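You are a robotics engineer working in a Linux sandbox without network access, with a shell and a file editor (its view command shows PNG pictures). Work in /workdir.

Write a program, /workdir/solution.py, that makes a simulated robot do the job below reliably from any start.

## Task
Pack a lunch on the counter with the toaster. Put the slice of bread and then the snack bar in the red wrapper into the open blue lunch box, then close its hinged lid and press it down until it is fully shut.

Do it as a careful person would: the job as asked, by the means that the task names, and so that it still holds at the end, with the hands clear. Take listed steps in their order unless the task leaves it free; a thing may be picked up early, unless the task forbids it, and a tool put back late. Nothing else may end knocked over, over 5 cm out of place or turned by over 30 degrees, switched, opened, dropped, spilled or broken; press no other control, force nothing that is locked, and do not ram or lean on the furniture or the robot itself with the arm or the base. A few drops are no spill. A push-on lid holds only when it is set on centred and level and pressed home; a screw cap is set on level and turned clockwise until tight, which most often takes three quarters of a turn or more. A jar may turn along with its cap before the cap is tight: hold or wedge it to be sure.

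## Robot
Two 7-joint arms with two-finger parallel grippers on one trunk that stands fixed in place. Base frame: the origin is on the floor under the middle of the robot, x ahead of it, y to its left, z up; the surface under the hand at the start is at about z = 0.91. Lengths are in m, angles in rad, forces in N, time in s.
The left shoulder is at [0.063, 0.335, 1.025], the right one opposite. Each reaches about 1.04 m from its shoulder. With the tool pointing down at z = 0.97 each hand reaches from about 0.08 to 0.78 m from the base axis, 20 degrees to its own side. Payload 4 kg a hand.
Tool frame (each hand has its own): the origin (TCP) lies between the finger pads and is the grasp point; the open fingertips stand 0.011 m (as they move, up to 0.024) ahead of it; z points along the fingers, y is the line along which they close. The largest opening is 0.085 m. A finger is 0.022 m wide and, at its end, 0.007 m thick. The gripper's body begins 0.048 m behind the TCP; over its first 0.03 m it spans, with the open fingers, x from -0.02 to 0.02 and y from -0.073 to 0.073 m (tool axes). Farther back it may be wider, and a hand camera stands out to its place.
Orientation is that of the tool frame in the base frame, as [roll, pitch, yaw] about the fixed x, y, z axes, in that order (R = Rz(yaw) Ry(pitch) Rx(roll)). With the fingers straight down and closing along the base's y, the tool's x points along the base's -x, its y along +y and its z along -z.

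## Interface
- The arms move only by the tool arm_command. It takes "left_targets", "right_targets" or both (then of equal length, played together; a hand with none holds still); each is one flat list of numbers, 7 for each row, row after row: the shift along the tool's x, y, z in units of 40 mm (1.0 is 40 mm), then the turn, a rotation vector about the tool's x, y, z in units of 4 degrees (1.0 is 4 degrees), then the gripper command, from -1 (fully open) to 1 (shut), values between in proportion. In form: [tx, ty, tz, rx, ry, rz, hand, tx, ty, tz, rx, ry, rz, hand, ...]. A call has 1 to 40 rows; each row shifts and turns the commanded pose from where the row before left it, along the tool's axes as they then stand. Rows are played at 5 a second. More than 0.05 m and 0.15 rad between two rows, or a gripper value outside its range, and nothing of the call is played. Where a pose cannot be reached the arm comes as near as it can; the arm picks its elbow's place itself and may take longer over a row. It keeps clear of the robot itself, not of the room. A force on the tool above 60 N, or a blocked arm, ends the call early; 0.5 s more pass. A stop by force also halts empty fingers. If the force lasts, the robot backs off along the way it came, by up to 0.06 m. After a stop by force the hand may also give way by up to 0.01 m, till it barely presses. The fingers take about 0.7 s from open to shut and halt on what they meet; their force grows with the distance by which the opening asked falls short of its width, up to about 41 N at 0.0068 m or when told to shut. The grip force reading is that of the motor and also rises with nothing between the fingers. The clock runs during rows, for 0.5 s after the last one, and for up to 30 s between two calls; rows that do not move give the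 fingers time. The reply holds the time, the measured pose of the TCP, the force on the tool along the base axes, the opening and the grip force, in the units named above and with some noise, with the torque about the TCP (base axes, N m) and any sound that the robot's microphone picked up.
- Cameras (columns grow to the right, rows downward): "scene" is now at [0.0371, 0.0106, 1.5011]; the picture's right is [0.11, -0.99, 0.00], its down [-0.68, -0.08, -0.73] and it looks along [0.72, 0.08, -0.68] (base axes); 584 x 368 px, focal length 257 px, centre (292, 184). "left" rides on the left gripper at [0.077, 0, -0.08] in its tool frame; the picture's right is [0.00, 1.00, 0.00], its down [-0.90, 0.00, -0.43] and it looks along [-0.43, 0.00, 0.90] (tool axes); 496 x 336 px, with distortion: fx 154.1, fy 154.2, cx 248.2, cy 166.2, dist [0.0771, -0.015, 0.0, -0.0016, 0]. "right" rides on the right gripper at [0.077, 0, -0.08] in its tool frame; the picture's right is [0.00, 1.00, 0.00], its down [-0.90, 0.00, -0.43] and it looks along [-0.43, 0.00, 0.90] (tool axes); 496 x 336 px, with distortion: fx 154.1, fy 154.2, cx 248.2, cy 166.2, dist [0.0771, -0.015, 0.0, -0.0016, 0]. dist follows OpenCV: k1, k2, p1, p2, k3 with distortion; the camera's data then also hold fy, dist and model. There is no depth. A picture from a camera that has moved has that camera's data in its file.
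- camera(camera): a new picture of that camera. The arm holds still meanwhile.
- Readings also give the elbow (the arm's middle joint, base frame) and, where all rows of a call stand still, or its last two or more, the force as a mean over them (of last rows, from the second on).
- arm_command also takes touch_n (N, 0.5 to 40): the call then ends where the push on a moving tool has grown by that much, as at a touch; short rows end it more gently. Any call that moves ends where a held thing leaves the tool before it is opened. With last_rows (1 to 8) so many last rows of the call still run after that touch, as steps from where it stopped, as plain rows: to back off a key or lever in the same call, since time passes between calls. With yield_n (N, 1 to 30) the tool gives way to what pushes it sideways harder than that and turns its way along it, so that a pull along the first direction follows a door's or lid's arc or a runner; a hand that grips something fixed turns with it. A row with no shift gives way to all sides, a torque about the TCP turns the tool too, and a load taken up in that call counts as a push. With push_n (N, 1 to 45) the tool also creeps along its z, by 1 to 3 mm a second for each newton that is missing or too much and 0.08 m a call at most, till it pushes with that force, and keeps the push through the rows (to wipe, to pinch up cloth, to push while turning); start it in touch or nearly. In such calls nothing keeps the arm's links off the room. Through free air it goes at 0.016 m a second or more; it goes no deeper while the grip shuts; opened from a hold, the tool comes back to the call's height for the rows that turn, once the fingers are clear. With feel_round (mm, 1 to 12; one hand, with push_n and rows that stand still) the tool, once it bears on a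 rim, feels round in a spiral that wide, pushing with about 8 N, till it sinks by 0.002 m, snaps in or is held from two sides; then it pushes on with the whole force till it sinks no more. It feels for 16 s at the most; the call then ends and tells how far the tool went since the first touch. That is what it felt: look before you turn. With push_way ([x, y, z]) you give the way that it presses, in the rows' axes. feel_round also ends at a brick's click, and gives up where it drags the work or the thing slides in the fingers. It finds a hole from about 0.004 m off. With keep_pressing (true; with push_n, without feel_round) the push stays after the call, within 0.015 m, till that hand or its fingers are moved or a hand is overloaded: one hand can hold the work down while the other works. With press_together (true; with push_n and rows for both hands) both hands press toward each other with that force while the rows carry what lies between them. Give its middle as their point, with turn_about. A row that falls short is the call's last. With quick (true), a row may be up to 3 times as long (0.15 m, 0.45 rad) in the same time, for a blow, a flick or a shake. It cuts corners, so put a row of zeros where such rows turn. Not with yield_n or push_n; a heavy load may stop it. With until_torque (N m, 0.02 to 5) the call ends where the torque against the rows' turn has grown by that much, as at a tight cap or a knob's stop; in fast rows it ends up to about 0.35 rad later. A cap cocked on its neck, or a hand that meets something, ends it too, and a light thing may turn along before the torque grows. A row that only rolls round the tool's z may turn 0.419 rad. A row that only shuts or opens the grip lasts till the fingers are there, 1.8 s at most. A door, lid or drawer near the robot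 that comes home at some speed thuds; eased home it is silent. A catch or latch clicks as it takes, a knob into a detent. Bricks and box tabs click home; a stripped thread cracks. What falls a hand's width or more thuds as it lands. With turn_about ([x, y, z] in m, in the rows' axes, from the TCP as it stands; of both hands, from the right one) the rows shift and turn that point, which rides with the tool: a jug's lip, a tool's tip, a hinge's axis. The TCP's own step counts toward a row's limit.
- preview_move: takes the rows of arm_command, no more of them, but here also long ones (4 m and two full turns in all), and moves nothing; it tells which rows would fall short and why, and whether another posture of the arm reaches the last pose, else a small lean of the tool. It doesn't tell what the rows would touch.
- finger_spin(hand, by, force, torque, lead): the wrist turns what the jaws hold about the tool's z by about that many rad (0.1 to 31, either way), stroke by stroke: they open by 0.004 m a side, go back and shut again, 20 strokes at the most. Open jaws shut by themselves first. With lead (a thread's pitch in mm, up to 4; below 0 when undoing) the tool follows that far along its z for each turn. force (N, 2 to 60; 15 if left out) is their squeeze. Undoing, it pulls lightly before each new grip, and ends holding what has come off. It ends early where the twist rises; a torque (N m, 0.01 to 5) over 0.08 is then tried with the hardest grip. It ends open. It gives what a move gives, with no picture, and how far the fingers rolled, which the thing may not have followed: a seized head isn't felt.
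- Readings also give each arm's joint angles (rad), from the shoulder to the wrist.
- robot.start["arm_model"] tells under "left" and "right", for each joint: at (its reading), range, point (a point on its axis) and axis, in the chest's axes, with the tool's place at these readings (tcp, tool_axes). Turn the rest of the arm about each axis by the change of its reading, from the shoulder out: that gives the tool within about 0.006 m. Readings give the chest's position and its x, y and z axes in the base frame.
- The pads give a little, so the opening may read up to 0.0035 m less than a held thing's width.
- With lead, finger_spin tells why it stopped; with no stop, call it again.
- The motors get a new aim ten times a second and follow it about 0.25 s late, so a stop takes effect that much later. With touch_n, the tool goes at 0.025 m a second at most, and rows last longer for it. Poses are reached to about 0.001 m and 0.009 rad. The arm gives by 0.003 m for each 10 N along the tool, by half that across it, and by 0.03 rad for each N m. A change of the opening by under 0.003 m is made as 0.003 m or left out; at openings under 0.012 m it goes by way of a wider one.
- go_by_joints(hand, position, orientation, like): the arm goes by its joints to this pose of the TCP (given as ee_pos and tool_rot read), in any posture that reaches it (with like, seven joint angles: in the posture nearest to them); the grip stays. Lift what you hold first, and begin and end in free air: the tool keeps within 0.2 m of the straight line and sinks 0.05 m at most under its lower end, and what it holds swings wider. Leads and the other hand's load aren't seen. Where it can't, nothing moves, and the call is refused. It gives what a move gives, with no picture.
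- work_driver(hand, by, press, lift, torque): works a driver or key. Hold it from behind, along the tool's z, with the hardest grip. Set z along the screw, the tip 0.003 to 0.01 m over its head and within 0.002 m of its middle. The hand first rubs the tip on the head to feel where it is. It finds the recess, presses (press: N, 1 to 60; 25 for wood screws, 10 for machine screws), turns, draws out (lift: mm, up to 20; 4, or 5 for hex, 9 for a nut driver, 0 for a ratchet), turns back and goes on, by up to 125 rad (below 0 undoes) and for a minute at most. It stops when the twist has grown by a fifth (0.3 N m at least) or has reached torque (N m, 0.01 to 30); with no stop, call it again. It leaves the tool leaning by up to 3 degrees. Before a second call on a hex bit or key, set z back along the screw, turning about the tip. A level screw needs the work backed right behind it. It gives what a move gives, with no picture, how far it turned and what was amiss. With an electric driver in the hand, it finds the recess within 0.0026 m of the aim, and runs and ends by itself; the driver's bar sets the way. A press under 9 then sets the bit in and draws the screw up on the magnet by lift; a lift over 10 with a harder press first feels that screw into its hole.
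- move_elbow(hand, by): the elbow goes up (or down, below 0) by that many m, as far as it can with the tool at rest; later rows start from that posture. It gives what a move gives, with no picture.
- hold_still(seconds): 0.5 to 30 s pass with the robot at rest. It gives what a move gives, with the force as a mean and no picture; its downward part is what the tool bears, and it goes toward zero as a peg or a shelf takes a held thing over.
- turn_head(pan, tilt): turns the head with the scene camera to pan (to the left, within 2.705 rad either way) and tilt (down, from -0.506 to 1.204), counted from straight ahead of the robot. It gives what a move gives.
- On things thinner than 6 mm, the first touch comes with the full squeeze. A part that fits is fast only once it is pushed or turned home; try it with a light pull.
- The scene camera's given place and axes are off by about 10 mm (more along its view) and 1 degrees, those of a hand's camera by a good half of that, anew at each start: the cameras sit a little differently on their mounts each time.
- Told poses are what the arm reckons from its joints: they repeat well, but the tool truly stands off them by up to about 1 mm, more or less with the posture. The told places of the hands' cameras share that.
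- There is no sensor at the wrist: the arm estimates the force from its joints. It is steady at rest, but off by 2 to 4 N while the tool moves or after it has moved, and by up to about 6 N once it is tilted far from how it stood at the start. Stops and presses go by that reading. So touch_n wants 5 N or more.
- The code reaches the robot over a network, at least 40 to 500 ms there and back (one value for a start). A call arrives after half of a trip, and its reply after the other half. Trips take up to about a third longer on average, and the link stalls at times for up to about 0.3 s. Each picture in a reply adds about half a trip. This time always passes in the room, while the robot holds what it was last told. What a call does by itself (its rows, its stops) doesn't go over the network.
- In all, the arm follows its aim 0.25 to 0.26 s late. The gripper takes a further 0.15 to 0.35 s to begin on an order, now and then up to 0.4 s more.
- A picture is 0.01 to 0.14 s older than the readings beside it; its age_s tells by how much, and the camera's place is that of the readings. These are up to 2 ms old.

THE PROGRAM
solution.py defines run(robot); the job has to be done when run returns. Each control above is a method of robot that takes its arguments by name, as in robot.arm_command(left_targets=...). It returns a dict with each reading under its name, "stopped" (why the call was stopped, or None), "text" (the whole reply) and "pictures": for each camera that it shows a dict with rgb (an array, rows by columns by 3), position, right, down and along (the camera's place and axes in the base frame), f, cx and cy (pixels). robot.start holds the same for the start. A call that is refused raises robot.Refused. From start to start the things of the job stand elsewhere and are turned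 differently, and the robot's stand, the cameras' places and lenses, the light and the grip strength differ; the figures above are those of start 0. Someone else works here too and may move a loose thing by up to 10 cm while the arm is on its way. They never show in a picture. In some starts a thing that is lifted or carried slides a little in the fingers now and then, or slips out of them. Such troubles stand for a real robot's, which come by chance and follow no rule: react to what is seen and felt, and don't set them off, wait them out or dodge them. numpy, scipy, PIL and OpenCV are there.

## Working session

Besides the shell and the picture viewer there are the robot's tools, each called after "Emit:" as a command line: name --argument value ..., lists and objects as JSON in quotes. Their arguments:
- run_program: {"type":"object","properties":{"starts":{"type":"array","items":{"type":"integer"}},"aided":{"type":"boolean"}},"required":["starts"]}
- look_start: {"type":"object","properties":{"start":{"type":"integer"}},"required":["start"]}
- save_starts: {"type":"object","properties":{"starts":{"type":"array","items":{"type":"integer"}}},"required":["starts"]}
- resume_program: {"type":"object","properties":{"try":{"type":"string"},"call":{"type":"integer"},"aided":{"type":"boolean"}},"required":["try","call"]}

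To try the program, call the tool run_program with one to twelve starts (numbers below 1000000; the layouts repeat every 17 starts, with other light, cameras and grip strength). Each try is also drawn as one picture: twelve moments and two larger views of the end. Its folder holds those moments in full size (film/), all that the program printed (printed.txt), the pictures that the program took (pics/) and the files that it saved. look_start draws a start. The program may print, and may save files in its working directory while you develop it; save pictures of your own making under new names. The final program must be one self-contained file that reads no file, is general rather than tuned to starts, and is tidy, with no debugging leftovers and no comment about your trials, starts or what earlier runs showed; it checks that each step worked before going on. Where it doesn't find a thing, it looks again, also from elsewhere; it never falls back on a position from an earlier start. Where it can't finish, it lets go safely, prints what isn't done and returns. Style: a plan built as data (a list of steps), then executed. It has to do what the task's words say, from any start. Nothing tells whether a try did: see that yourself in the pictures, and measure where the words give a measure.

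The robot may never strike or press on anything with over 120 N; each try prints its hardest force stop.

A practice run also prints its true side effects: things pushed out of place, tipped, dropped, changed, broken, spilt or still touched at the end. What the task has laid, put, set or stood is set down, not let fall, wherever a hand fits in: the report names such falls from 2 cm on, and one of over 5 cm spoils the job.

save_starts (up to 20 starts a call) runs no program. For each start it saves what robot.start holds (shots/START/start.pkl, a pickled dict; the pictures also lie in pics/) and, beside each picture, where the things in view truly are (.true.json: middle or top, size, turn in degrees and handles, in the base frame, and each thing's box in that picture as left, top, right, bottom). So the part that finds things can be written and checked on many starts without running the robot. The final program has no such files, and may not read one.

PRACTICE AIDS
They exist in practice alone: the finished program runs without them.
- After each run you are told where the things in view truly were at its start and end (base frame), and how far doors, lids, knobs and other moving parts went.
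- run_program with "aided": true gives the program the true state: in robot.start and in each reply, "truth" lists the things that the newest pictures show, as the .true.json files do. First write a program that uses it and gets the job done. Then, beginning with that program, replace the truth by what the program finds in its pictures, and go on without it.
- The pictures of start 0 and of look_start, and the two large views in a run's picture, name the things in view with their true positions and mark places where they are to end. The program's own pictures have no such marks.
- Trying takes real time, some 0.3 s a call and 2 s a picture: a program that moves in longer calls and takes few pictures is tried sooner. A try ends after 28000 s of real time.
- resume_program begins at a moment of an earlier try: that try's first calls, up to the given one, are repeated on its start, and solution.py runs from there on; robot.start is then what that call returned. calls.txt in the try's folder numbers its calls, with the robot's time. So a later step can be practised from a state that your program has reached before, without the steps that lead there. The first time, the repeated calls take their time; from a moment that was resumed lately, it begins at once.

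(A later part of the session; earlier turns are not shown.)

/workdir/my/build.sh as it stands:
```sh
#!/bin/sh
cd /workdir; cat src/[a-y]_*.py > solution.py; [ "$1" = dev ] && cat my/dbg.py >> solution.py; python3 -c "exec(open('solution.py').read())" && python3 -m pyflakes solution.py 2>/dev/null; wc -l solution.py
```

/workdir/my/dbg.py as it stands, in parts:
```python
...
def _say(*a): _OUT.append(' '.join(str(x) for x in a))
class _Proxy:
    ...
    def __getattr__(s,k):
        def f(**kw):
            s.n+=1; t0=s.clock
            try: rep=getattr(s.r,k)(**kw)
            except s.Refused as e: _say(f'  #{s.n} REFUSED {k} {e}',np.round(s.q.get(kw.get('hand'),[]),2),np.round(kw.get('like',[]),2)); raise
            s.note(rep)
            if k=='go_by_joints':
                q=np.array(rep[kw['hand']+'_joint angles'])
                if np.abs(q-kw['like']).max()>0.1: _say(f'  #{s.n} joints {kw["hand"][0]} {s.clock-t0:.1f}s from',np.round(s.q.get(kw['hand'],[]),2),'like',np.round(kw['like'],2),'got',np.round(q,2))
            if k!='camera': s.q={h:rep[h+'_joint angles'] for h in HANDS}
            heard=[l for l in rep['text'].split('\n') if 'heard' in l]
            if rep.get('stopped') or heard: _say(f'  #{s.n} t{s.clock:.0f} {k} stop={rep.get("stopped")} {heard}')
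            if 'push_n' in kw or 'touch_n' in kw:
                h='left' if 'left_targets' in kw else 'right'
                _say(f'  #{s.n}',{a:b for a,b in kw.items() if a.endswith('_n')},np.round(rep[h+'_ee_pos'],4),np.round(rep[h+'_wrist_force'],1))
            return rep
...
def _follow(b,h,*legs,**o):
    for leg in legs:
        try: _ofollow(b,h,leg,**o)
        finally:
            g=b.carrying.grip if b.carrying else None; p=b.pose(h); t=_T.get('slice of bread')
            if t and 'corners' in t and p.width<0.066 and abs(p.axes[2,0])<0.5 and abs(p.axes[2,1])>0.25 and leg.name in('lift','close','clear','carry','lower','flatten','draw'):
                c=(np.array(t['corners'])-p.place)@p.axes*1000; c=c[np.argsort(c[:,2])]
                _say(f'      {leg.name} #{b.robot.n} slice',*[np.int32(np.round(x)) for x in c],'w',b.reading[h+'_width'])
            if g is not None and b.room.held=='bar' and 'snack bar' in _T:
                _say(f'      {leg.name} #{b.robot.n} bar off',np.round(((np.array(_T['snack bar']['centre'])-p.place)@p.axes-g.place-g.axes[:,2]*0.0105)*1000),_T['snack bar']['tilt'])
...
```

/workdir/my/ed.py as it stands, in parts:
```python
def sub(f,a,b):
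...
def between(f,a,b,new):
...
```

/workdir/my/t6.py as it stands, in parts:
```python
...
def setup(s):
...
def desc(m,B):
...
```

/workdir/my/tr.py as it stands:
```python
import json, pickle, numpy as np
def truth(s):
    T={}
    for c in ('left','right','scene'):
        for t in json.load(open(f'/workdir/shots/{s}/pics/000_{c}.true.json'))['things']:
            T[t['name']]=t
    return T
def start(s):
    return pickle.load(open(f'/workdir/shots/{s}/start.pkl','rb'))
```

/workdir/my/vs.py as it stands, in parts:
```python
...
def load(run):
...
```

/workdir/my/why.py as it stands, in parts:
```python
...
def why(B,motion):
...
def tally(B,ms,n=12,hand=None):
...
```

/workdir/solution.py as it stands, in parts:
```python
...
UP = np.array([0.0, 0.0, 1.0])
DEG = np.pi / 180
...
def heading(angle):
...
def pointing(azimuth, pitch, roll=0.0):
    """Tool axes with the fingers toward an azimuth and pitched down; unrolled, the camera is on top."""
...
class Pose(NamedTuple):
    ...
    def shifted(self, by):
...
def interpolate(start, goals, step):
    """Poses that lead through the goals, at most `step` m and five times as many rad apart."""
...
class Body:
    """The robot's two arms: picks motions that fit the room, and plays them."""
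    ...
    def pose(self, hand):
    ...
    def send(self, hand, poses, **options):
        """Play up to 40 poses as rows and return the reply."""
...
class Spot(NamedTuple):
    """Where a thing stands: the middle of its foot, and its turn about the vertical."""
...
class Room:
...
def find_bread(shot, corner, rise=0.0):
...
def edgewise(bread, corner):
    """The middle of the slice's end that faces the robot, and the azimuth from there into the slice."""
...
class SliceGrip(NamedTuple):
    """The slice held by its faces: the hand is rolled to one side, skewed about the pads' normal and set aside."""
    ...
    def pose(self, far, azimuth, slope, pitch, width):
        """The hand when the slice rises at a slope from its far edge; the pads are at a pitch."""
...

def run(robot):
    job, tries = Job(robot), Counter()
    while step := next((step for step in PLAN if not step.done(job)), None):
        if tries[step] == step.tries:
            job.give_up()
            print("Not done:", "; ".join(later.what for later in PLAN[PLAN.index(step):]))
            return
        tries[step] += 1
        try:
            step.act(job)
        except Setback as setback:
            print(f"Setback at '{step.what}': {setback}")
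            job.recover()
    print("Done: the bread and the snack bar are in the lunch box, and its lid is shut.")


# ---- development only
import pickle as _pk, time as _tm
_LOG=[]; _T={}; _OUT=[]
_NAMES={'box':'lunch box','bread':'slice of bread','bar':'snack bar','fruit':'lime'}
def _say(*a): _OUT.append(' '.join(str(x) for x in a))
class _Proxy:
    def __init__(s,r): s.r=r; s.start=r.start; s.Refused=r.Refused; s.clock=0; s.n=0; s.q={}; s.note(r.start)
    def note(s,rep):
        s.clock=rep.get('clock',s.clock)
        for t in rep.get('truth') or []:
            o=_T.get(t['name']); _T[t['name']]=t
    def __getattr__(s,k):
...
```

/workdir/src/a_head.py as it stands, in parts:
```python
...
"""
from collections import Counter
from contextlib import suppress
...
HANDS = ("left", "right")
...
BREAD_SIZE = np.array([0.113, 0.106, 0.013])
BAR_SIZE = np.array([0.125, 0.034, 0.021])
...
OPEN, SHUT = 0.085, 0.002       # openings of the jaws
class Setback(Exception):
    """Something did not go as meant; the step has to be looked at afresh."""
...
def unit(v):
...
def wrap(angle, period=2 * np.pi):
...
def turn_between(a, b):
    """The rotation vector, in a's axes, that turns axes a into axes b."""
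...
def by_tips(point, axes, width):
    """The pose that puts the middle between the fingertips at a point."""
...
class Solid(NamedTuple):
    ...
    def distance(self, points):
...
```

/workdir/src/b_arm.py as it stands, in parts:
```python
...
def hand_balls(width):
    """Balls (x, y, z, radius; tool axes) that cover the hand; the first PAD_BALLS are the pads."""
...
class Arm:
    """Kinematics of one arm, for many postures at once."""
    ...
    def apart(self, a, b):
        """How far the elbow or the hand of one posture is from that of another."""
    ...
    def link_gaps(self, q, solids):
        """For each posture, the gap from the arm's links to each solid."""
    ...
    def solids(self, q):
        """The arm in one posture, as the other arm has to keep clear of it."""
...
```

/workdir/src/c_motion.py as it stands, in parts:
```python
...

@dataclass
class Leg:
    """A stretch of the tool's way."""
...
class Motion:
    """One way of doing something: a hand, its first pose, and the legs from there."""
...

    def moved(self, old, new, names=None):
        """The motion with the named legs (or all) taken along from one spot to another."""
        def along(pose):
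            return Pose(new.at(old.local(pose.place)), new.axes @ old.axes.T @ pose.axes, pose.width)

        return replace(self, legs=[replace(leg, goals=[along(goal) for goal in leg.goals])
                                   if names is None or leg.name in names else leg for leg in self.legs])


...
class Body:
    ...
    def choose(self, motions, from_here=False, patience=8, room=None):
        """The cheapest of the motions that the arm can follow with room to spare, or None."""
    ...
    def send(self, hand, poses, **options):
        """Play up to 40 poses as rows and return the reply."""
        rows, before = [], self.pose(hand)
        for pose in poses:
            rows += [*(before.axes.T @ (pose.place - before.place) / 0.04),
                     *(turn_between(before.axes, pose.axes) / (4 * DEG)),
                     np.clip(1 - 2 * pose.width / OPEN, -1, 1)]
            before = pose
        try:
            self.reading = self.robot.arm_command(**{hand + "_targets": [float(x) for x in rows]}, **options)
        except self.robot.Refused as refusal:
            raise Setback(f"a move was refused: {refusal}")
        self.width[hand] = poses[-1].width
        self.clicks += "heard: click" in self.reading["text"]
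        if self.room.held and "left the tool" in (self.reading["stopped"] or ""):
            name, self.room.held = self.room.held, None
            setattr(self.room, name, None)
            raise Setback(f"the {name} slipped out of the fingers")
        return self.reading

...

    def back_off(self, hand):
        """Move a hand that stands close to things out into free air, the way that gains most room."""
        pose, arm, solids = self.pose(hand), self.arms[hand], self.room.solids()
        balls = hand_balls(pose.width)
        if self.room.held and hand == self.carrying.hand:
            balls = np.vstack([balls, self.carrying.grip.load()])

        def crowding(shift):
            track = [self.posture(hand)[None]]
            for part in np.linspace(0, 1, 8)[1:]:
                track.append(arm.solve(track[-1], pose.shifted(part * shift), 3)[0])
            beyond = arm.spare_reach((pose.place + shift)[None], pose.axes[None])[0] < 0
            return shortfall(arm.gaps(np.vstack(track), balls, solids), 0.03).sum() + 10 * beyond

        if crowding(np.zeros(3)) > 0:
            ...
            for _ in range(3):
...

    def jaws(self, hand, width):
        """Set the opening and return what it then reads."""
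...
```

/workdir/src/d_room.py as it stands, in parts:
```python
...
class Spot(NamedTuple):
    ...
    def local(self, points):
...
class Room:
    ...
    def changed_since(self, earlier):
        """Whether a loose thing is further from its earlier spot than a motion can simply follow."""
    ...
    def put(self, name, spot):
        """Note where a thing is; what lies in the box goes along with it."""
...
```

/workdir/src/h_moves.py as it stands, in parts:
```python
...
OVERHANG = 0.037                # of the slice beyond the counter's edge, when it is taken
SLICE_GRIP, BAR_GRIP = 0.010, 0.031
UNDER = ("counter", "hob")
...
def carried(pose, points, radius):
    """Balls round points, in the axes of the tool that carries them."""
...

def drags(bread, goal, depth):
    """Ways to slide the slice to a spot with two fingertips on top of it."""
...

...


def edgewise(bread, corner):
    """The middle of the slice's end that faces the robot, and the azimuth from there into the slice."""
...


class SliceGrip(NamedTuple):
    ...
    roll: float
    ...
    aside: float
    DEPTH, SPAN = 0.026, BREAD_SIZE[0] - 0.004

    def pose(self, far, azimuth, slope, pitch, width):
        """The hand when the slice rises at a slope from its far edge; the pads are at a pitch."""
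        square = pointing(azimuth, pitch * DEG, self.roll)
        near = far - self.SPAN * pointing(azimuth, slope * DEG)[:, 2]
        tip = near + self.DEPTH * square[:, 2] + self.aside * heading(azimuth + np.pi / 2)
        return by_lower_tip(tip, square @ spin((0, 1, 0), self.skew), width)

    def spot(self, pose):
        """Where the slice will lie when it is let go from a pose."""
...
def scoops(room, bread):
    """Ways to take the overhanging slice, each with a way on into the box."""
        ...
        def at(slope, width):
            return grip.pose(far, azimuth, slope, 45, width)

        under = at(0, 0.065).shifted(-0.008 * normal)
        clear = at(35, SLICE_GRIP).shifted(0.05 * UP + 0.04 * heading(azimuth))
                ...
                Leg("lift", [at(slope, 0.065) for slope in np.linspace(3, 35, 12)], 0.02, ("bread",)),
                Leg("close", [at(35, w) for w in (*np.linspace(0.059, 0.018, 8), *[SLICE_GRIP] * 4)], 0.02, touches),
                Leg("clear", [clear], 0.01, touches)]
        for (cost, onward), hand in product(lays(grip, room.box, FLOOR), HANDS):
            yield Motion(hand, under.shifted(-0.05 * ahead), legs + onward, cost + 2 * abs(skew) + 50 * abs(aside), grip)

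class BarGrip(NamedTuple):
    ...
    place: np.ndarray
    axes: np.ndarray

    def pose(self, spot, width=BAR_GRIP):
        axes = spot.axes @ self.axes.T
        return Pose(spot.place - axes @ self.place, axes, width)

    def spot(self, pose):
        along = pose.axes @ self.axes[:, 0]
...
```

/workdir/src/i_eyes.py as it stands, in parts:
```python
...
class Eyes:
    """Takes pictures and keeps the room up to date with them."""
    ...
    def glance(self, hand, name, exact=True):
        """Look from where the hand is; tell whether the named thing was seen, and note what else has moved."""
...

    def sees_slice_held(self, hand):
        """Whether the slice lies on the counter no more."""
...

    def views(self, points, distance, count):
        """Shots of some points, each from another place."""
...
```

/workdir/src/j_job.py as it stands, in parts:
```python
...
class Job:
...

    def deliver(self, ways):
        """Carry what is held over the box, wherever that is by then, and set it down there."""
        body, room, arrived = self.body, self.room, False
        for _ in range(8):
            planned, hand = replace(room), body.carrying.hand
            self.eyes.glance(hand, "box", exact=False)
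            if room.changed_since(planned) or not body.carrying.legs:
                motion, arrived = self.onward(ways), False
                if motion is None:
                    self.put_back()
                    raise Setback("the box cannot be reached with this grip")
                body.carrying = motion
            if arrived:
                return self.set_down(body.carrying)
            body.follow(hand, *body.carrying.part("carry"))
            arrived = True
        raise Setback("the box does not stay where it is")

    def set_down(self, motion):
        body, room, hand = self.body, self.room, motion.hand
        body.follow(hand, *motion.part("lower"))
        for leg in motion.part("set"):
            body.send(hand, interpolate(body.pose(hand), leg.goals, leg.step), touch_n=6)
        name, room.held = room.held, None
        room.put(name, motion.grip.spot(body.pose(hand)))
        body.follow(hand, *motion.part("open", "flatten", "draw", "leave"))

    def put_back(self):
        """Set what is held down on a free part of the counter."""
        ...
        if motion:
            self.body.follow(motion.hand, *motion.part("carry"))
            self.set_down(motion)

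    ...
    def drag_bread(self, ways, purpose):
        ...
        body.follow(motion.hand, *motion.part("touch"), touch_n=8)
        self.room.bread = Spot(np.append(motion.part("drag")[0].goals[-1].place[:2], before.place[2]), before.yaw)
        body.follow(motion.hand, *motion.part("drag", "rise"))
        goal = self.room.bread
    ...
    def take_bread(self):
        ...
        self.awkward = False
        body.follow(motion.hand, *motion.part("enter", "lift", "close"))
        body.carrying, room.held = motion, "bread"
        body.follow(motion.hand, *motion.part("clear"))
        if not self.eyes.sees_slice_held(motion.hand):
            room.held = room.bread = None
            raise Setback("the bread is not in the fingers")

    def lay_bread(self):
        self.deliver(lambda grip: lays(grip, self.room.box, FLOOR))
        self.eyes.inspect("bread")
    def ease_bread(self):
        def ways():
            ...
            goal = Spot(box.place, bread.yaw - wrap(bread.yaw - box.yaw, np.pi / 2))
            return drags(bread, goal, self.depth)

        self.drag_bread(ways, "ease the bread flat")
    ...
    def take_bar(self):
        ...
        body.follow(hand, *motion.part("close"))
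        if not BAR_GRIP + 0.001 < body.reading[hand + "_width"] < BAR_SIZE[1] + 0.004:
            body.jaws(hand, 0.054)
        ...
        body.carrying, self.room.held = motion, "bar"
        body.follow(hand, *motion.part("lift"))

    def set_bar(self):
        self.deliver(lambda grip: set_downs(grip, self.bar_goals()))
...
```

View /workdir/my/z.png

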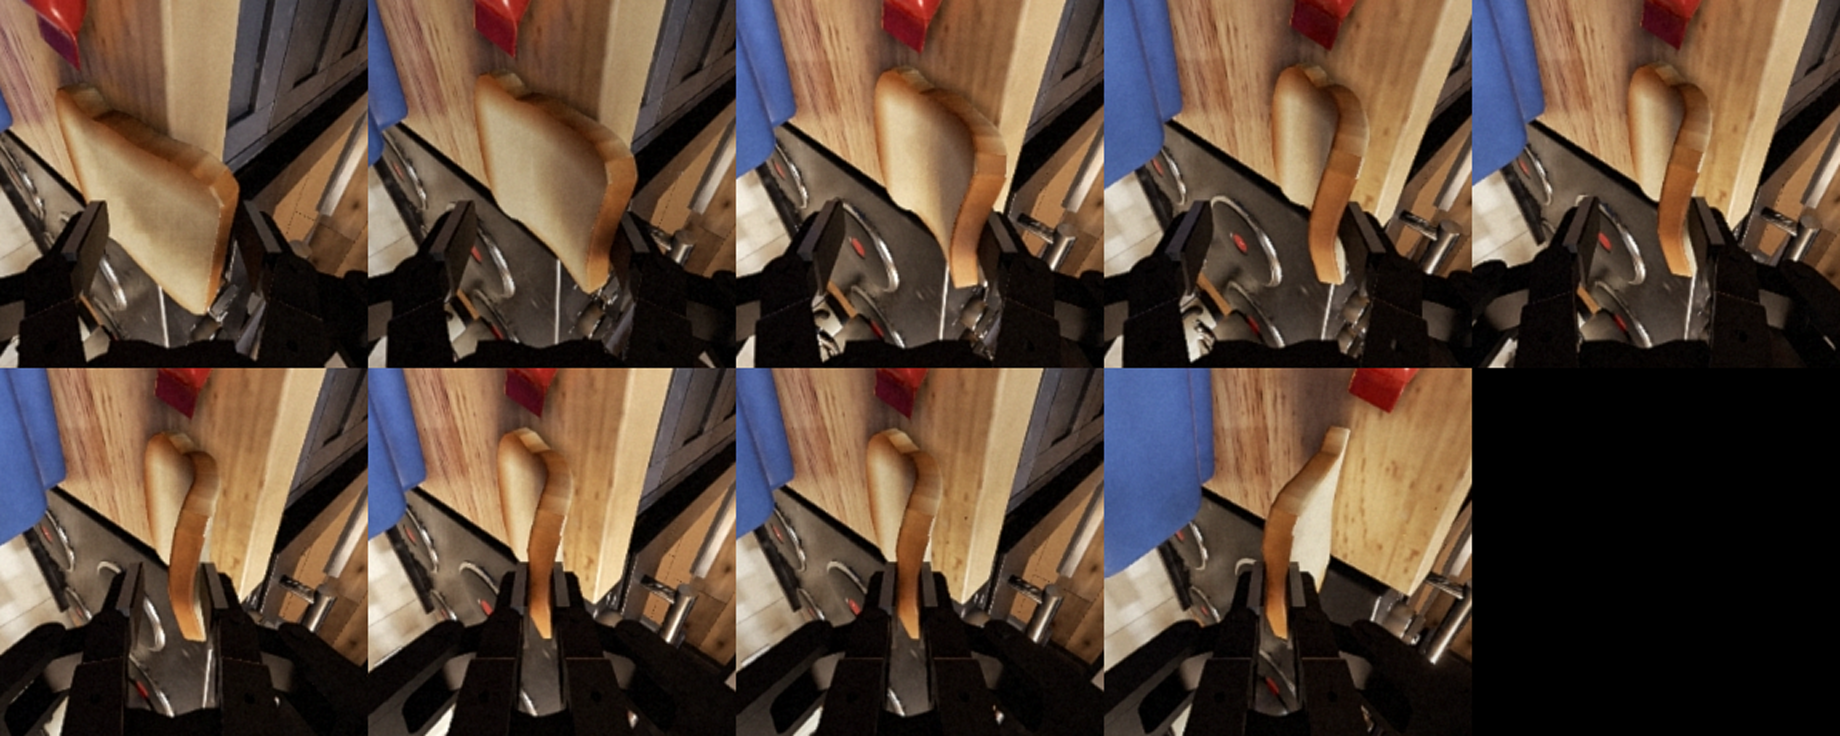

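```bash
cd /workdir/my; export OMP_NUM_THREADS=1; cat > x1.py <<'E'
# resume experiment: scoop step by step with pictures
import pickle,sys
from vs import *
S=load('022_start3'); s=S[64]; r=s.room
st=pickle.load(open('/workdir/shots/3/start.pkl','rb'))
b=find_bread(S[63],r.corner).spot
os.system('./build.sh dev')
src=open('/workdir/solution.py').read()
src+=f'''
def run(robot):
    from numpy import array
    robot.start['arm_model']={st['arm_model']!r}
    robot.start['pictures']={{'scene':{{'position':{list(map(float,st['pictures']['scene']['position']))}}}}}
    room=Room(corner=Spot(array({r.corner.place.tolist()}),0),box=Spot(array({r.box.place.tolist()}),{r.box.yaw}),bread=Spot(array({b.place.tolist()}),{b.yaw}))
    P=_Proxy(robot); B=Body(P,room); h='right'; B.width[h]=0.065
    def tell(tag):
        t=_T['slice of bread']; p=B.pose(h); c=(np.array(t['corners'])-p.place)@p.axes*1000; c=c[np.argsort(c[:,2])]
        print(tag,*[np.int32(np.round(x)) for x in c],t['centre'],t['top_z'],B.reading[h+'_width'],B.reading[h+'_grasp_force'],(B.reading['stopped'] or '')[:40])
    near,az=edgewise(room.bread,room.corner); grip=SliceGrip(90*DEG,0,0); far=near+grip.SPAN*heading(az); normal,_,ahead=pointing(az,45*DEG).T
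    def at(slope,w,deeper): return grip.pose(far,az,slope,45,w).shifted(deeper*ahead)
    def go(*g,step=0.01): 
        for i in range(3):
            if not B.send(h,interpolate(B.pose(h),g,step))['stopped']: break
            tell('  stop'); g=g[-1:]
    D0,D1,SL,W={sys.argv[1]}
    under=at(0,0.065,D0).shifted(-0.008*normal)
    go(under.shifted(-0.05*ahead)); go(under); tell('enter')
    sl=np.linspace(0,SL,13)[1:]; dd=np.linspace(D0,D1,13)[1:]
    for i in range(0,12,4): go(*[at(a,0.065,d) for a,d in zip(sl[i:i+4],dd[i:i+4])]); tell('lift')
    go(*[at(SL,w,D1) for w in (*np.linspace(0.059,0.018,8),*[W]*4)]); tell('close'); P.camera(camera=h)
    go(at(SL,W,D1).shifted(0.07*UP+0.04*heading(az))); tell('clear'); P.camera(camera=h)
    p=B.pose(h)
    for k in range(3):
        go(p.shifted(np.array([0,-0.06,0.03])),p,step=0.02); tell('shake')
'''
open('/workdir/solution.py','w').write(src)
E
python3 x1.py 0.012,0.012,35,0.010
```

```text
1801 solution.py
```

Emit:
resume_program --try "022_start3" --call 64 --aided true

```text
start 3: the program ran to its end; ended at 174 s after 13 calls; force stops 0; side effects: bread is still touched; picture: runs/024_start3/film.png
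truly, at the start (base frame, m): slice of bread middle [0.386, 0.1, 0.917]; lunch box middle [0.578, 0.032, 0.931], turned 74.0 degrees; snack bar middle [0.317, -0.034, 0.921], turned 72.0 degrees; lunch box lid middle [0.471, 0.063, 1.02], turned to 105.0 degrees (shut 0.0, open 105.0); lime middle [0.4, -0.23, 0.933], turned -90.0 degrees; toaster cancel button middle [0.525, -0.22, 0.948], slid to -0.0 (shut 0.0, open 0.002); toaster browning dial middle [0.521, -0.28, 0.948], turned to 100.0 degrees (shut 0.0, open 250.0); toaster lever middle [0.631, -0.25, 1.036], slid to -0.0 (shut 0.0, open 0.076); range oven dial middle [0.282, 0.25, 0.857], turned to 0.0 degrees (shut 0.0, open 260.0); toaster middle [0.662, -0.25, 1.005], turned -90.0 degrees; range front right knob middle [0.282, 0.354, 0.857], turned to 180.0 degrees (shut 180.0, open 0.0)
truly, at the end (base frame, m): slice of bread middle [0.335, 0.095, 0.981]; lunch box middle [0.578, 0.032, 0.931], turned 74.0 degrees; snack bar middle [0.317, -0.034, 0.921], turned 72.0 degrees; lunch box lid middle [0.471, 0.063, 1.02], turned to 105.0 degrees (shut 0.0, open 105.0); range oven dial middle [0.282, 0.25, 0.857], turned to 0.0 degrees (shut 0.0, open 260.0); saucepan lid middle [0.45, 0.671, 1.035], turned -90.0 degrees; sponge middle [0.36, 0.83, 0.926]; range front right knob middle [0.282, 0.354, 0.857], turned to 180.0 degrees (shut 180.0, open 0.0); range front left knob middle [0.282, 0.665, 0.857], turned to 180.0 degrees (shut 180.0, open 0.0); saucepan middle [0.45, 0.587, 0.969], turned -90.0 degrees; range back left knob middle [0.282, 0.561, 0.857], turned to 180.0 degrees (shut 180.0, open 0.0); range back right knob middle [0.282, 0.457, 0.857], turned to 180.0 degrees (shut 180.0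, open 0.0); top stove counter drawer middle [0.524, -0.14, 0.778], slid to 0.0 (shut 0.0, open 0.475); toaster browning dial middle [0.521, -0.28, 0.948], turned to 100.0 degrees (shut 0.0, open 250.0)
truly, parts that move: lunch box lid turns from 0 (shut) to 105 (open) degrees: 105 at the start, 105 to 105 on the way, 105 at the end; toaster cancel button slides from 0 (shut) to 2 (open) mm: -0 at the start, -0 to -0 on the way, -0 at the end; toaster browning dial turns from 0 (shut) to 250 (open) degrees: 100 at the start, 100 to 100 on the way, 100 at the end; toaster lever slides from 0 (shut) to 76 (open) mm: -0 at the start, -0 to -0 on the way, -0 at the end; range oven dial turns from 0 (shut) to 260 (open) degrees: 0 at the start, 0 to 0 on the way, 0 at the end; range front right knob turns from 180 (shut) to 0 (open) degrees: 180 at the start, 180 to 180 on the way, 180 at the end; range front left knob turns from 180 (shut) to 0 (open) degrees: 180 at the start, 180 to 180 on the way, 180 at the end; range back left knob turns from 180 (shut) to 0 (open) degrees: 180 at the start, 180 to 180 on the way, 180 at the end
enter [-45  15 -23] [ 44  14 -21] [ 47 -57  46] [-50 -56  49] [0.303, 0.096, 0.916] 0.923 0.0652 0.0 
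lift [-44  34 -10] [45 33 -7] [ 49 -34  63] [-49 -33  67] [0.307, 0.096, 0.919] 0.938 0.0652 0.1 
lift [-43  36 -10] [44 35 -6] [ 48 -14  74] [-49 -13  77] [0.309, 0.096, 0.925] 0.957 0.0652 0.2 
lift [-42  35 -11] [44 34 -6] [48  4 82] [-51   6  85] [0.316, 0.095, 0.935] 0.975 0.0652 0.4 
  stop [-43  12   2] [44 11  4] [ 49 -24  90] [-49 -22  95] [0.317, 0.095, 0.932] 0.97 0.012 0.3 stopped in row 12 (right hand): the held
close [-43  11   2] [43 11  4] [ 49 -24  90] [-49 -22  95] [0.318, 0.095, 0.932] 0.97 0.0104 0.5 
clear [-45  11   8] [44 11  9] [-55  45  85] [53 45 86] [0.336, 0.094, 0.982] 1.039 0.0104 0.5 
shake [-45  12   8] [44 10 10] [-56  48  84] [53 42 90] [0.337, 0.093, 0.98] 1.037 0.0104 0.3 
shake [-45  11   8] [45 10 11] [-57  49  83] [51 44 89] [0.335, 0.094, 0.98] 1.038 0.0104 0.4 
shake [-46  11   9] [44 10 11] [-56  49  84] [52 45 87] [0.335, 0.095, 0.981] 1.038 0.0104 0.2
```

```bash
cd /workdir/my; export OMP_NUM_THREADS=1; python3 x1.py 0.012,0.018,35,0.006
```

```text
1801 solution.py
```

Emit:
resume_program --try "022_start3" --call 64 --aided true

```text
start 3: the program ran to its end; ended at 172 s after 12 calls; force stops 0; side effects: bread is still touched; picture: runs/025_start3/film.png
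truly, at the start (base frame, m): slice of bread middle [0.386, 0.1, 0.917]; lunch box middle [0.578, 0.032, 0.931], turned 74.0 degrees; snack bar middle [0.317, -0.034, 0.921], turned 72.0 degrees; lunch box lid middle [0.471, 0.063, 1.02], turned to 105.0 degrees (shut 0.0, open 105.0); lime middle [0.4, -0.23, 0.933], turned -90.0 degrees; toaster cancel button middle [0.525, -0.22, 0.948], slid to -0.0 (shut 0.0, open 0.002); toaster browning dial middle [0.521, -0.28, 0.948], turned to 100.0 degrees (shut 0.0, open 250.0); toaster lever middle [0.631, -0.25, 1.036], slid to -0.0 (shut 0.0, open 0.076); range oven dial middle [0.282, 0.25, 0.857], turned to 0.0 degrees (shut 0.0, open 260.0); toaster middle [0.662, -0.25, 1.005], turned -90.0 degrees; range front right knob middle [0.282, 0.354, 0.857], turned to 180.0 degrees (shut 180.0, open 0.0)
truly, at the end (base frame, m): slice of bread middle [0.34, 0.095, 0.982]; lunch box middle [0.578, 0.032, 0.931], turned 74.0 degrees; snack bar middle [0.317, -0.034, 0.921], turned 72.0 degrees; lunch box lid middle [0.471, 0.063, 1.02], turned to 105.0 degrees (shut 0.0, open 105.0); range oven dial middle [0.282, 0.25, 0.857], turned to 0.0 degrees (shut 0.0, open 260.0); saucepan lid middle [0.45, 0.671, 1.035], turned -90.0 degrees; sponge middle [0.36, 0.83, 0.926]; range front right knob middle [0.282, 0.354, 0.857], turned to 180.0 degrees (shut 180.0, open 0.0); range front left knob middle [0.282, 0.665, 0.857], turned to 180.0 degrees (shut 180.0, open 0.0); saucepan middle [0.45, 0.587, 0.969], turned -90.0 degrees; range back left knob middle [0.282, 0.561, 0.857], turned to 180.0 degrees (shut 180.0, open 0.0); top stove counter drawer middle [0.524, -0.14, 0.778], slid to 0.0 (shut 0.0, open 0.475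); range back right knob middle [0.282, 0.457, 0.857], turned to 180.0 degrees (shut 180.0, open 0.0); toaster browning dial middle [0.521, -0.28, 0.948], turned to 100.0 degrees (shut 0.0, open 250.0)
truly, parts that move: lunch box lid turns from 0 (shut) to 105 (open) degrees: 105 at the start, 105 to 105 on the way, 105 at the end; toaster cancel button slides from 0 (shut) to 2 (open) mm: -0 at the start, -0 to -0 on the way, -0 at the end; toaster browning dial turns from 0 (shut) to 250 (open) degrees: 100 at the start, 100 to 100 on the way, 100 at the end; toaster lever slides from 0 (shut) to 76 (open) mm: -0 at the start, -0 to -0 on the way, -0 at the end; range oven dial turns from 0 (shut) to 260 (open) degrees: 0 at the start, 0 to 0 on the way, 0 at the end; range front right knob turns from 180 (shut) to 0 (open) degrees: 180 at the start, 180 to 180 on the way, 180 at the end; range front left knob turns from 180 (shut) to 0 (open) degrees: 180 at the start, 180 to 180 on the way, 180 at the end; range back left knob turns from 180 (shut) to 0 (open) degrees: 180 at the start, 180 to 180 on the way, 180 at the end
enter [-45  15 -23] [ 44  14 -21] [ 47 -57  46] [-50 -56  49] [0.303, 0.096, 0.916] 0.923 0.0652 0.0 
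lift [-44  34 -10] [45 32 -8] [ 49 -35  63] [-49 -35  67] [0.308, 0.096, 0.919] 0.937 0.0652 0.1 
lift [-43  36 -10] [45 35 -7] [ 48 -16  72] [-50 -15  76] [0.313, 0.095, 0.924] 0.954 0.0652 0.7 
lift [-42  36 -10] [44 35 -6] [48  1 81] [-51   3  84] [0.321, 0.095, 0.933] 0.972 0.0652 0.4 
close [-44  10   0] [44  9  4] [ 48 -30  88] [-49 -30  92] [0.322, 0.095, 0.93] 0.966 0.0044 7.3 
clear [44  8  2] [-46  10   4] [-56  33  85] [52 33 87] [0.342, 0.094, 0.983] 1.037 0.0036 6.5 
shake [44  8  2] [-46  10   4] [-56  37  84] [52 34 86] [0.341, 0.094, 0.982] 1.036 0.0032 6.5 
shake [44  8  2] [-46  10   4] [-57  39  82] [52 35 86] [0.339, 0.094, 0.981] 1.037 0.0032 6.4 
shake [44  8  2] [-46  11   5] [-56  36  84] [53 34 87] [0.341, 0.094, 0.983] 1.037 0.0032 6.0
```

```bash
cd /workdir/my; export OMP_NUM_THREADS=1; python3 x1.py 0.012,0.014,35,0.008
```

```text
1801 solution.py
```

Emit:
resume_program --try "022_start3" --call 64 --aided true

```text
start 3: the program ran to its end; ended at 172 s after 12 calls; force stops 0; side effects: bread is still touched; picture: runs/026_start3/film.png
truly, at the start (base frame, m): slice of bread middle [0.386, 0.1, 0.917]; lunch box middle [0.578, 0.032, 0.931], turned 74.0 degrees; snack bar middle [0.317, -0.034, 0.921], turned 72.0 degrees; lunch box lid middle [0.471, 0.063, 1.02], turned to 105.0 degrees (shut 0.0, open 105.0); lime middle [0.4, -0.23, 0.933], turned -90.0 degrees; toaster cancel button middle [0.525, -0.22, 0.948], slid to -0.0 (shut 0.0, open 0.002); toaster browning dial middle [0.521, -0.28, 0.948], turned to 100.0 degrees (shut 0.0, open 250.0); toaster lever middle [0.631, -0.25, 1.036], slid to -0.0 (shut 0.0, open 0.076); range oven dial middle [0.282, 0.25, 0.857], turned to 0.0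 degrees (shut 0.0, open 260.0); toaster middle [0.662, -0.25, 1.005], turned -90.0 degrees; range front right knob middle [0.282, 0.354, 0.857], turned to 180.0 degrees (shut 180.0, open 0.0)
truly, at the end (base frame, m): slice of bread middle [0.338, 0.094, 0.986]; lunch box middle [0.578, 0.032, 0.931], turned 74.0 degrees; snack bar middle [0.317, -0.034, 0.921], turned 72.0 degrees; lunch box lid middle [0.471, 0.063, 1.02], turned to 105.0 degrees (shut 0.0, open 105.0); range oven dial middle [0.282, 0.25, 0.857], turned to 0.0 degrees (shut 0.0, open 260.0); saucepan lid middle [0.45, 0.671, 1.035], turned -90.0 degrees; sponge middle [0.36, 0.83, 0.926]; range front right knob middle [0.282, 0.354, 0.857], turned to 180.0 degrees (shut 180.0, open 0.0); range front left knob middle [0.282, 0.665, 0.857], turned to 180.0 degrees (shut 180.0, open 0.0); saucepan middle [0.45, 0.587, 0.969], turned -90.0 degrees; range back left knob middle [0.282, 0.561, 0.857], turned to 180.0 degrees (shut 180.0, open 0.0); top stove counter drawer middle [0.524, -0.14, 0.778], slid to 0.0 (shut 0.0, open 0.475); range back right knob middle [0.282, 0.457, 0.857], turned to 180.0 degrees (shut 180.0, open 0.0); toaster browning dial middle [0.521, -0.28, 0.948], turned to 100.0 degrees (shut 0.0, open 250.0)
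truly, parts that move: lunch box lid turns from 0 (shut) to 105 (open) degrees: 105 at the start, 105 to 105 on the way, 105 at the end; toaster cancel button slides from 0 (shut) to 2 (open) mm: -0 at the start, -0 to -0 on the way, -0 at the end; toaster browning dial turns from 0 (shut) to 250 (open) degrees: 100 at the start, 100 to 100 on the way, 100 at the end; toaster lever slides from 0 (shut) to 76 (open) mm: -0 at the start, -0 to -0 on the way, -0 at the end; range oven dial turns from 0 (shut) to 260 (open) degrees: 0 at the start, 0 to 0 on the way, 0 at the end; range front right knob turns from 180 (shut) to 0 (open) degrees: 180 at the start, 180 to 180 on the way, 180 at the end; range front left knob turns from 180 (shut) to 0 (open) degrees: 180 at the start, 180 to 180 on the way, 180 at the end; range back left knob turns from 180 (shut) to 0 (open) degrees: 180 at the start, 180 to 180 on the way, 180 at the end
enter [-45  15 -23] [ 44  14 -21] [ 47 -57  46] [-50 -56  49] [0.303, 0.096, 0.916] 0.923 0.0652 0.0 
lift [-43  34 -10] [45 33 -8] [ 49 -34  62] [-49 -33  66] [0.307, 0.096, 0.919] 0.938 0.0652 0.1 
lift [-43  37 -10] [45 36 -7] [ 48 -14  73] [-49 -12  76] [0.31, 0.095, 0.925] 0.957 0.0652 0.7 
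lift [-43  35 -10] [44 35 -6] [48  4 81] [-50   5  85] [0.317, 0.095, 0.934] 0.975 0.0652 0.4 
close [-44   9   0] [45  9  4] [ 49 -27  89] [-50 -26  94] [0.319, 0.095, 0.932] 0.97 0.0065 3.8 
clear [45  6  2] [-45  11   4] [-56  35  84] [53 33 86] [0.34, 0.094, 0.986] 1.041 0.0061 2.7 
shake [46  6  2] [-45  11   4] [-55  39  82] [53 36 85] [0.339, 0.093, 0.986] 1.04 0.0061 2.3 
shake [45  6  2] [-46  11   4] [-57  38  82] [52 34 86] [0.339, 0.094, 0.986] 1.041 0.0061 2.8 
shake [45  6  2] [-46  10   3] [-55  39  82] [52 36 85] [0.338, 0.094, 0.985] 1.041 0.0061 2.2
```

```bash
cd /workdir/my; export OMP_NUM_THREADS=1; python3 - <<'E'
from ed import *
sub('a_head.py','from collections import Counter','import re\nfrom collections import Counter')
sub('h_moves.py','SLICE_GRIP, BAR_GRIP = 0.010, 0.031','SLICE_GRIP, BAR_GRIP = 0.008, 0.031')
sub('h_moves.py','''    DEPTH, SPAN = 0.026, BREAD_SIZE[0] - 0.004
''','''    DEPTH, SPAN = 0.026, BREAD_SIZE[0] - 0.004
    SAG = 0.013                 # how far the slice draws back along the lower pad as it is raised

    @staticmethod
    def is_felt(width):
        """The pads give on the slice, so that the opening reads less than was asked."""
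        return width < SLICE_GRIP - 0.0008
''')
sub('h_moves.py','''            return grip.pose(far, azimuth, slope, 45, width)

        under''','''            return grip.pose(far, azimuth, slope, 45, width).shifted(grip.SAG * ahead)

        under''')
sub('h_moves.py','under.shifted(-0.05 * ahead)','under.shifted(-0.06 * ahead)')
sub('h_moves.py','*[SLICE_GRIP] * 4)]','*[SLICE_GRIP] * 5)]')
sub('h_moves.py','''    axes: np.ndarray

    def pose(self, spot''','''    axes: np.ndarray

    @staticmethod
    def is_felt(width):
        return BAR_GRIP + 0.001 < width < BAR_SIZE[1] + 0.004

    def pose(self, spot''')
between('h_moves.py','def drags(','def edgewise(','''def drags(bread, goal, depth, facings=(0, 180), leads=(0,)):
    """Ways to slide the slice to a spot with two fingertips on top of it, set a lead ahead of its middle."""
    turn, along = wrap(goal.yaw - bread.yaw), goal.local(bread.place)
    cover = np.array(list(product(np.linspace(-0.043, 0.043, 4), np.linspace(-0.039, 0.039, 4), [0.0])))
    onward, touches = unit((goal.place - bread.place) * (1, 1, 0) + 1e-6), UNDER + ("bread",)
    for facing, lead, via in product(facings, leads, (None, (along[0], 0, 0), (0, along[1], 0))):
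        def tips(place, part):
            axes = pointing(goal.yaw + facing * DEG - turn * (1 - part), np.pi / 2)
            return by_tips(np.array([*place[:2], bread.place[2] + BREAD_SIZE[2] - depth]) + lead * onward, axes, 0.045)

        first, last = tips(bread.place, 0), tips(goal.place, 1)
        middle = tips(bread.place + (goal.place - bread.place) / 3, 0) if via is None else tips(goal.at(via), 0)
        legs = [Leg("lower", [first.shifted(0.008 * UP)], 0.015, touches),
                Leg("touch", [first], 0.003, touches),
                Leg("drag", [middle, last], 0.006, touches, carried(first, bread.at(cover), 0.014)),
                Leg("rise", [last.shifted(0.01 * UP), last.shifted(0.08 * UP)], 0.015, touches)]
        yield from (Motion(hand, first.shifted(0.07 * UP), legs, 0.3 * (via is not None)) for hand in HANDS)


''')
between('c_motion.py','        if self.room.held and "left the tool"','    def back_off(','''        if self.room.held and hand == self.carrying.hand and LEFT_TOOL in (self.reading["stopped"] or ""):
            self.check_hold()
        return self.reading

    def check_hold(self):
        """Raise a Setback, with the jaws open, if what was held is felt no more."""
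        hand = self.carrying.hand
        self.reading = self.robot.hold_still(seconds=0.5)
        if not self.carrying.grip.is_felt(self.reading[hand + "_width"]):
            name, self.room.held = self.room.held, None
            setattr(self.room, name, None)
            self.jaws(hand, 0.05)
            raise Setback(f"the {name} slipped out of the fingers")

    def follow(self, hand, *legs, **options):
        """Play legs to their end, or raise a Setback; a stop for a thing that was not really lost is passed over."""
        poses = [self.pose(hand)]
        for leg in legs:
            poses += interpolate(poses[-1], leg.goals, leg.step)
        poses, false_alarms = poses[1:], 0
        while poses:
            part = poses[:40]
            stopped, now = self.send(hand, part, **options)["stopped"], self.pose(hand)
            if stopped and LEFT_TOOL in stopped and false_alarms < 4:
                row = min(map(int, re.findall(r"row (\\d+)", stopped)), default=len(part))
                poses, false_alarms = interpolate(now, [poses[row - 1]], legs[-1].step) + poses[row:], false_alarms + 1
            elif (stopped or np.linalg.norm(now.place - part[-1].place) > 0.005
                  or np.linalg.norm(turn_between(now.axes, part[-1].axes)) > 0.05):
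                raise Setback(f"the move '{legs[-1].name}' ended early: {stopped}")
            else:
                poses = poses[40:]

''')
sub('c_motion.py','''@dataclass
class Leg:''','''LEFT_TOOL = "left the tool"     # in the reply to a move that lost what it held


@dataclass
class Leg:''')
between('j_job.py','    def deliver(','    def put_back(','''    def deliver(self, ways):
        """Carry what is held into the box, wherever that is by then, and set it down there."""
        body, room, hand, due = self.body, self.room, self.body.carrying.hand, ["carry", "lower"]
        for _ in range(10):
            planned = replace(room)
            self.eyes.glance(hand, "box", exact=False)
            if room.changed_since(planned) or not body.carrying.legs:
                if not due:
                    body.back_off(hand)
                motion, due = self.onward(ways), ["carry", "lower"]
                if motion is None:
                    self.put_back()
                    raise Setback("the box cannot be reached with this grip")
                body.carrying = motion
            if not due:
                return self.let_go(body.carrying)
            body.follow(hand, *body.carrying.part(due.pop(0)))
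        raise Setback("the box does not stay where it is")

    def let_go(self, motion):
        body, room, hand = self.body, self.room, motion.hand
        name, room.held = room.held, None
        for leg in motion.part("set"):
            body.send(hand, interpolate(body.pose(hand), leg.goals, leg.step), touch_n=6)
        room.put(name, motion.grip.spot(body.pose(hand)))
        body.follow(hand, *motion.part("open", "flatten", "draw", "leave"))

''')
sub('j_job.py','''            self.body.follow(motion.hand, *motion.part("carry"))
            self.set_down(motion)''','''            self.body.follow(motion.hand, *motion.part("carry", "lower"))
            self.let_go(motion)''')
between('j_job.py','        body.follow(motion.hand, *motion.part("enter", "lift", "close"))','    def lay_bread(','''        body.follow(motion.hand, *motion.part("enter", "lift", "close"))
        if not motion.grip.is_felt(body.reading[motion.hand + "_width"]):
            body.follow(motion.hand, *motion.undoing("enter", "lift", "close"))
            raise Setback("the bread is not in the fingers")
        body.carrying, room.held = motion, "bread"
        body.follow(motion.hand, *motion.part("clear"))
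        body.check_hold()

''')
sub('c_motion.py','''    def moved(self, old''','''    def undoing(self, *names):
        """The legs that lead back from the end of the named ones to the start."""
        legs = [replace(leg, goals=leg.goals[::-1]) for leg in self.part(*names)[::-1]]
        return legs + [replace(legs[-1], goals=[self.start])]

    def moved(self, old''')
between('i_eyes.py','    def sees_slice_held(','    def views(','')
sub('j_job.py','''        if not BAR_GRIP + 0.001 < body.reading[hand + "_width"] < BAR_SIZE[1] + 0.004:''','''        if not motion.grip.is_felt(body.reading[hand + "_width"]):''')
sub('j_job.py','''        body.follow(hand, *motion.part("lift"))
''','''        body.follow(hand, *motion.part("lift"))
        body.check_hold()
''')
sub('j_job.py','return drags(bread, goal, self.depth)\n','return drags(bread, goal, self.depth, (0, 90, 180, 270), (0.015, 0, 0.03))\n')
sub('j_job.py','''        self.room.bread = Spot(np.append(motion.part("drag")[0].goals[-1].place[:2], before.place[2]), before.yaw)
''','''        shift = motion.part("drag")[0].goals[-1].place - motion.part("touch")[0].goals[-1].place
        self.room.bread = Spot(before.place + shift, before.yaw)
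''')
# scoop check only needs the first look: near-equal postures should not be rejected for a small elbow difference
s=open('dbg.py').read()
s=s.replace("if np.abs(q-kw['like']).max()>0.1:","if s.arms[kw['hand']].apart(q,np.array(kw['like']))>0.03:").replace("s.q={};","s.q={}; s.arms={h:Arm(r.start,h) for h in HANDS};")
s=s.replace("'w',b.reading[h+'_width'])","'w',b.reading[h+'_width'],b.reading[h+'_grasp_force'])")
s+='''
_osurvey=Eyes.survey
def _survey(e):
    _osurvey(e); b=e.body; b.jaws('right',0.018); _say('    empty',b.jaws('right',SLICE_GRIP),b.reading['right_grasp_force'],b.jaws('right',SLICE_GRIP)); b.jaws('right',OPEN)
Eyes.survey=_survey
'''
open('dbg.py','w').write(s)
E
./build.sh dev; cat > q9.py <<'E'
from t6 import *
for s in range(17):
    room,B=setup(s); t=time.time(); out=[]
    for loc in ((-0.026,0.036),(0.0,-0.036),(0.07,0)):
        room.bread=Spot(room.box.at((*loc,0.003)),room.box.yaw+0.2)
        out.append(desc(B.choose(drags(room.bread,Spot(room.box.place,room.box.yaw),0.0025,(0,90,180,270),(0.015,0,0.03))),B))
    print(s,*out,f'{time.time()-t:.0f}s',sep=' | ')
E
python3 q9.py & python3 t6.py 0 2 3 5 8 10; wait
```

```text
1834 solution.py
0 drag l c0.17 az167 p90 | scoop NONE | drag l c0.17 az167 p90 | scoop NONE | bar l c1.89 az-90 p75 n3 | look l c0.56 az-60 p60 | lid l c2.12 az-0 p25 | press l c0.86 az-60 p66 2 4 5s
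0 | NONE | NONE | NONE | 0s
1 | NONE | NONE | NONE | 0s
2 | NONE | NONE | NONE | 0s
3 | l c1.77 az-5 p90 | l c1.70 az-5 p90 | l c1.97 az-95 p90 | 1s
4 | NONE | NONE | NONE | 0s
5 | NONE | NONE | NONE | 0s
6 | l c2.54 az97 p90 | l c2.52 az97 p90 | l c2.69 az-173 p90 | 0s
7 | l c3.07 az115 p90 | l c2.98 az115 p90 | l c3.03 az-155 p90 | 0s
8 | l c1.78 az-36 p90 | l c1.61 az-36 p90 | l c1.93 az-126 p90 | 1s
9 | l c2.11 az125 p90 | l c2.07 az125 p90 | l c2.13 az-145 p90 | 1s
10 | l c1.88 az33 p90 | l c1.82 az33 p90 | l c2.23 az-57 p90 | 1s
11 | NONE | NONE | NONE | 0s
12 | l c2.56 az90 p90 | l c2.46 az90 p90 | l c2.89 az-180 p90 | 0s
13 | r c2.81 az51 p90 | r c2.17 az51 p90 | r c3.01 az141 p90 | 0s
14 | NONE | NONE | NONE | 0s
15 | l c1.54 az-102 p90 | l c1.46 az-102 p90 | l c2.21 az168 p90 | 1s
16 | NONE | NONE | NONE | 0s
2 drag r c0.82 az109 p90 | scoop NONE | drag NONE | scoop NONE | bar r c2.96 az-72 p60 n3 | look l c1.69 az30 p60 | lid l c0.49 az-4 p45 | press l c1.71 az0 p55 2 9 11s
3 drag l c0.53 az180 p90 | scoop NONE | drag NONE | scoop NONE | bar l c1.58 az-108 p60 n3 | look l c1.41 az-120 p60 | lid l c0.69 az29 p45 | press l c0.95 az-90 p66 2 22 23s
5 drag r c0.93 az123 p90 | scoop NONE | drag r c0.93 az123 p90 | scoop NONE | bar l c3.66 az-11 p48 n4 | look l c1.03 az-60 p60 | lid l c0.42 az-47 p45 | press l c2.08 az0 p55 2 7 8s
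8 drag l c0.17 az-171 p90 | scoop NONE | drag l c0.17 az-171 p90 | scoop NONE | bar l c2.20 az6 p75 n3 | look l c0.82 az-90 p75 | lid l c0.51 az-2 p45 | press l c0.98 az-90 p66 2 5 6s
10 drag NONE | scoop NONE | drag NONE | scoop NONE | bar l c2.29 az-156 p75 n3 | look l c0.46 az-90 p60 | lid l c0.62 az22 p45 | press l c1.05 az-90 p66 2 8 9s
```

```bash
cd /workdir/my; export OMP_NUM_THREADS=1; cat why.py; python3 - <<'E'
from t6 import *
room,B=setup(0); g=Spot(room.corner.at((0.0565-OVERHANG,-0.07,0)),0); room.bread=g
m=[m for m in scoops(room,g) if m.grip.skew==0 and m.grip.aside==0][0]
pose=m.start
for leg in m.legs[:4]:
    way=[pose]+interpolate(pose,leg.goals,0.02); pose=way[-1]
    for so in room.solids():
        P=np.array([p.place for p in way]); A=np.array([p.axes for p in way]); H=np.array([hand_balls(p.width) for p in way])
        d=so.distance(P[:,None]+H[...,:3]@A.transpose(0,2,1))-H[...,3]
        if d.min()<0.008: print(leg.name,so.name,d.min(1).round(3),d.argmin(1))
E
```

```text
from t6 import *
def why(B,motion):
    room=B.room.solids(); arm=B.arms[motion.hand]
    keys=[motion.start]+[g for l in motion.legs for g in l.goals]
    sp=arm.spare_reach(np.array([p.place for p in keys]),np.array([p.axes for p in keys]))
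    if sp.min()<=0:
        names=['start']+[l.name for l in motion.legs for g in l.goals]
        return f'reach {names[sp.argmin()]} {sp.min()*1000:.0f}'
    robot=B.robot_solids(motion.hand)+[arm.foot()]
    pose=motion.start; least=(1,'')
    for leg in motion.legs or [Leg('stay',[motion.start])]:
        way=[pose]+(leg.goals if leg.roams else interpolate(pose,leg.goals,0.02)); pose=way[-1]
        places,axes=np.array([p.place for p in way]),np.array([p.axes for p in way])
        solids=(leg.solids or room)+robot
        hand=np.array([hand_balls(p.width) for p in way])
        for s in solids:
            for nm,balls in (('pad',hand[:,:PAD_BALLS]),('hand',hand[:,PAD_BALLS:]),('load',leg.load)):
                if balls is None or (nm!='hand' and s.name in leg.touches): continue
                P=places[:,None]+balls[...,:3]@axes.transpose(0,2,1)
                g=clearance(P,balls[...,3],[s])
                if nm=='load' and not leg.roams:
                    g=g+max(0,0.006-clearance(P,balls[...,3],[x for x in solids if x.name not in leg.touches])[0].min())
                i=np.unravel_index(g[1:].argmin(),g[1:].shape)[1]
                part=nm if nm!='hand' else 'link' if i<20 else 'body' if i<24 else 'cam'
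                least=min(least,(g[1:].min(),f'{leg.name}:{part}~{s.name} {g[1:].min()*1000:.0f}'))
        if least[0]<0.003: return least[1]
    motion=B.with_detours(motion,room)
    if not np.isfinite(motion.cost): return 'no detour'
    poses=[motion.start]; names=['start']
    for leg in motion.legs:
        w=interpolate(poses[-1],leg.goals,0.02); poses+=w; names+=[leg.name]*len(w)
    now=B.posture(motion.hand)
    firsts=arm.postures(motion.start,now,B.rng)
    if not len(firsts): return 'no posture'
    track,alive=[firsts],np.arange(len(firsts))
    for pose,n in zip(poses,names):
        before=track[-1][alive]; q,e=arm.solve(before,pose,3); track.append(track[-1].copy()); track[-1][alive]=q
        alive=alive[(e<0.002)&(arm.margin(q)>0.1)&(np.abs(q-before).max(1)<0.4)]
        if not len(alive): return f'joints {n}'
    track=np.array(track)[:,alive]
    solids=room+B.robot_solids(motion.hand)
    gap=arm.link_gap(track[::2].reshape(-1,7),solids).reshape(-1,len(alive)).min(0)
    if gap.max()<0.01:
        k=gap.argmax(); gs=[(arm.link_gap(track[:,k],[s]).min(),s.name) for s in solids]
        return f'arm~{min(gs)[1]} {min(gs)[0]*1000:.0f}'
    return 'OK '+least[1]
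def tally(B,ms,n=12,hand=None):
    ws=[(m.hand[0],why(B,m)) for m in ms if hand in (None,m.hand)]
    r=Counter(h+' '+(w.rsplit(' ',1)[0] if w[-1].isdigit() and not w.startswith('OK') else w) for h,w in ws)
    return r.most_common(n)
enter bread [0.022 0.009 0.008 0.001] [0 0 8 1]
lift counter [0.014 0.011 0.01  0.009 0.008 0.007 0.007 0.009 0.013 0.017 0.022 0.027 0.031] [1 0 0 0 0 0 0 0 0 0 0 0 0]
lift bread [ 0.001 -0.005 -0.007 -0.008 -0.012 -0.011 -0.01  -0.006 -0.001  0.004  0.009  0.014  0.018] [ 1 12 12 12  8  4  0  0  0  0  0  0  0]
```

```bash
cd /workdir/my; export OMP_NUM_THREADS=1; python3 - <<'E'
s=open('why.py').read()
s=s.replace("def why(B,motion):","def clearance(p,r,solids): return np.min([so.distance(p) for so in solids],0)-r\nArm.link_gap=lambda a,q,s:a.link_gaps(q,s).min(1)\ndef why(B,motion):",1)
open('why.py','w').write(s)
E
python3 - <<'E'
from why import *
room,B=setup(0); g=Spot(room.corner.at((0.0565-OVERHANG,-0.07,0)),0); room.bread=g
ms=[m for m in scoops(room,g) if abs(m.grip.skew)<0.13 and m.grip.aside==0]
print(tally(B,ms))
E
```

```text
[('r lift:link~bread', 10), ('l lift:link~bread', 8), ('l reach leave', 6), ('r reach leave', 6), ('l reach carry', 6), ('r reach carry', 6), ('l reach enter', 4), ('r reach lower', 2)]
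```

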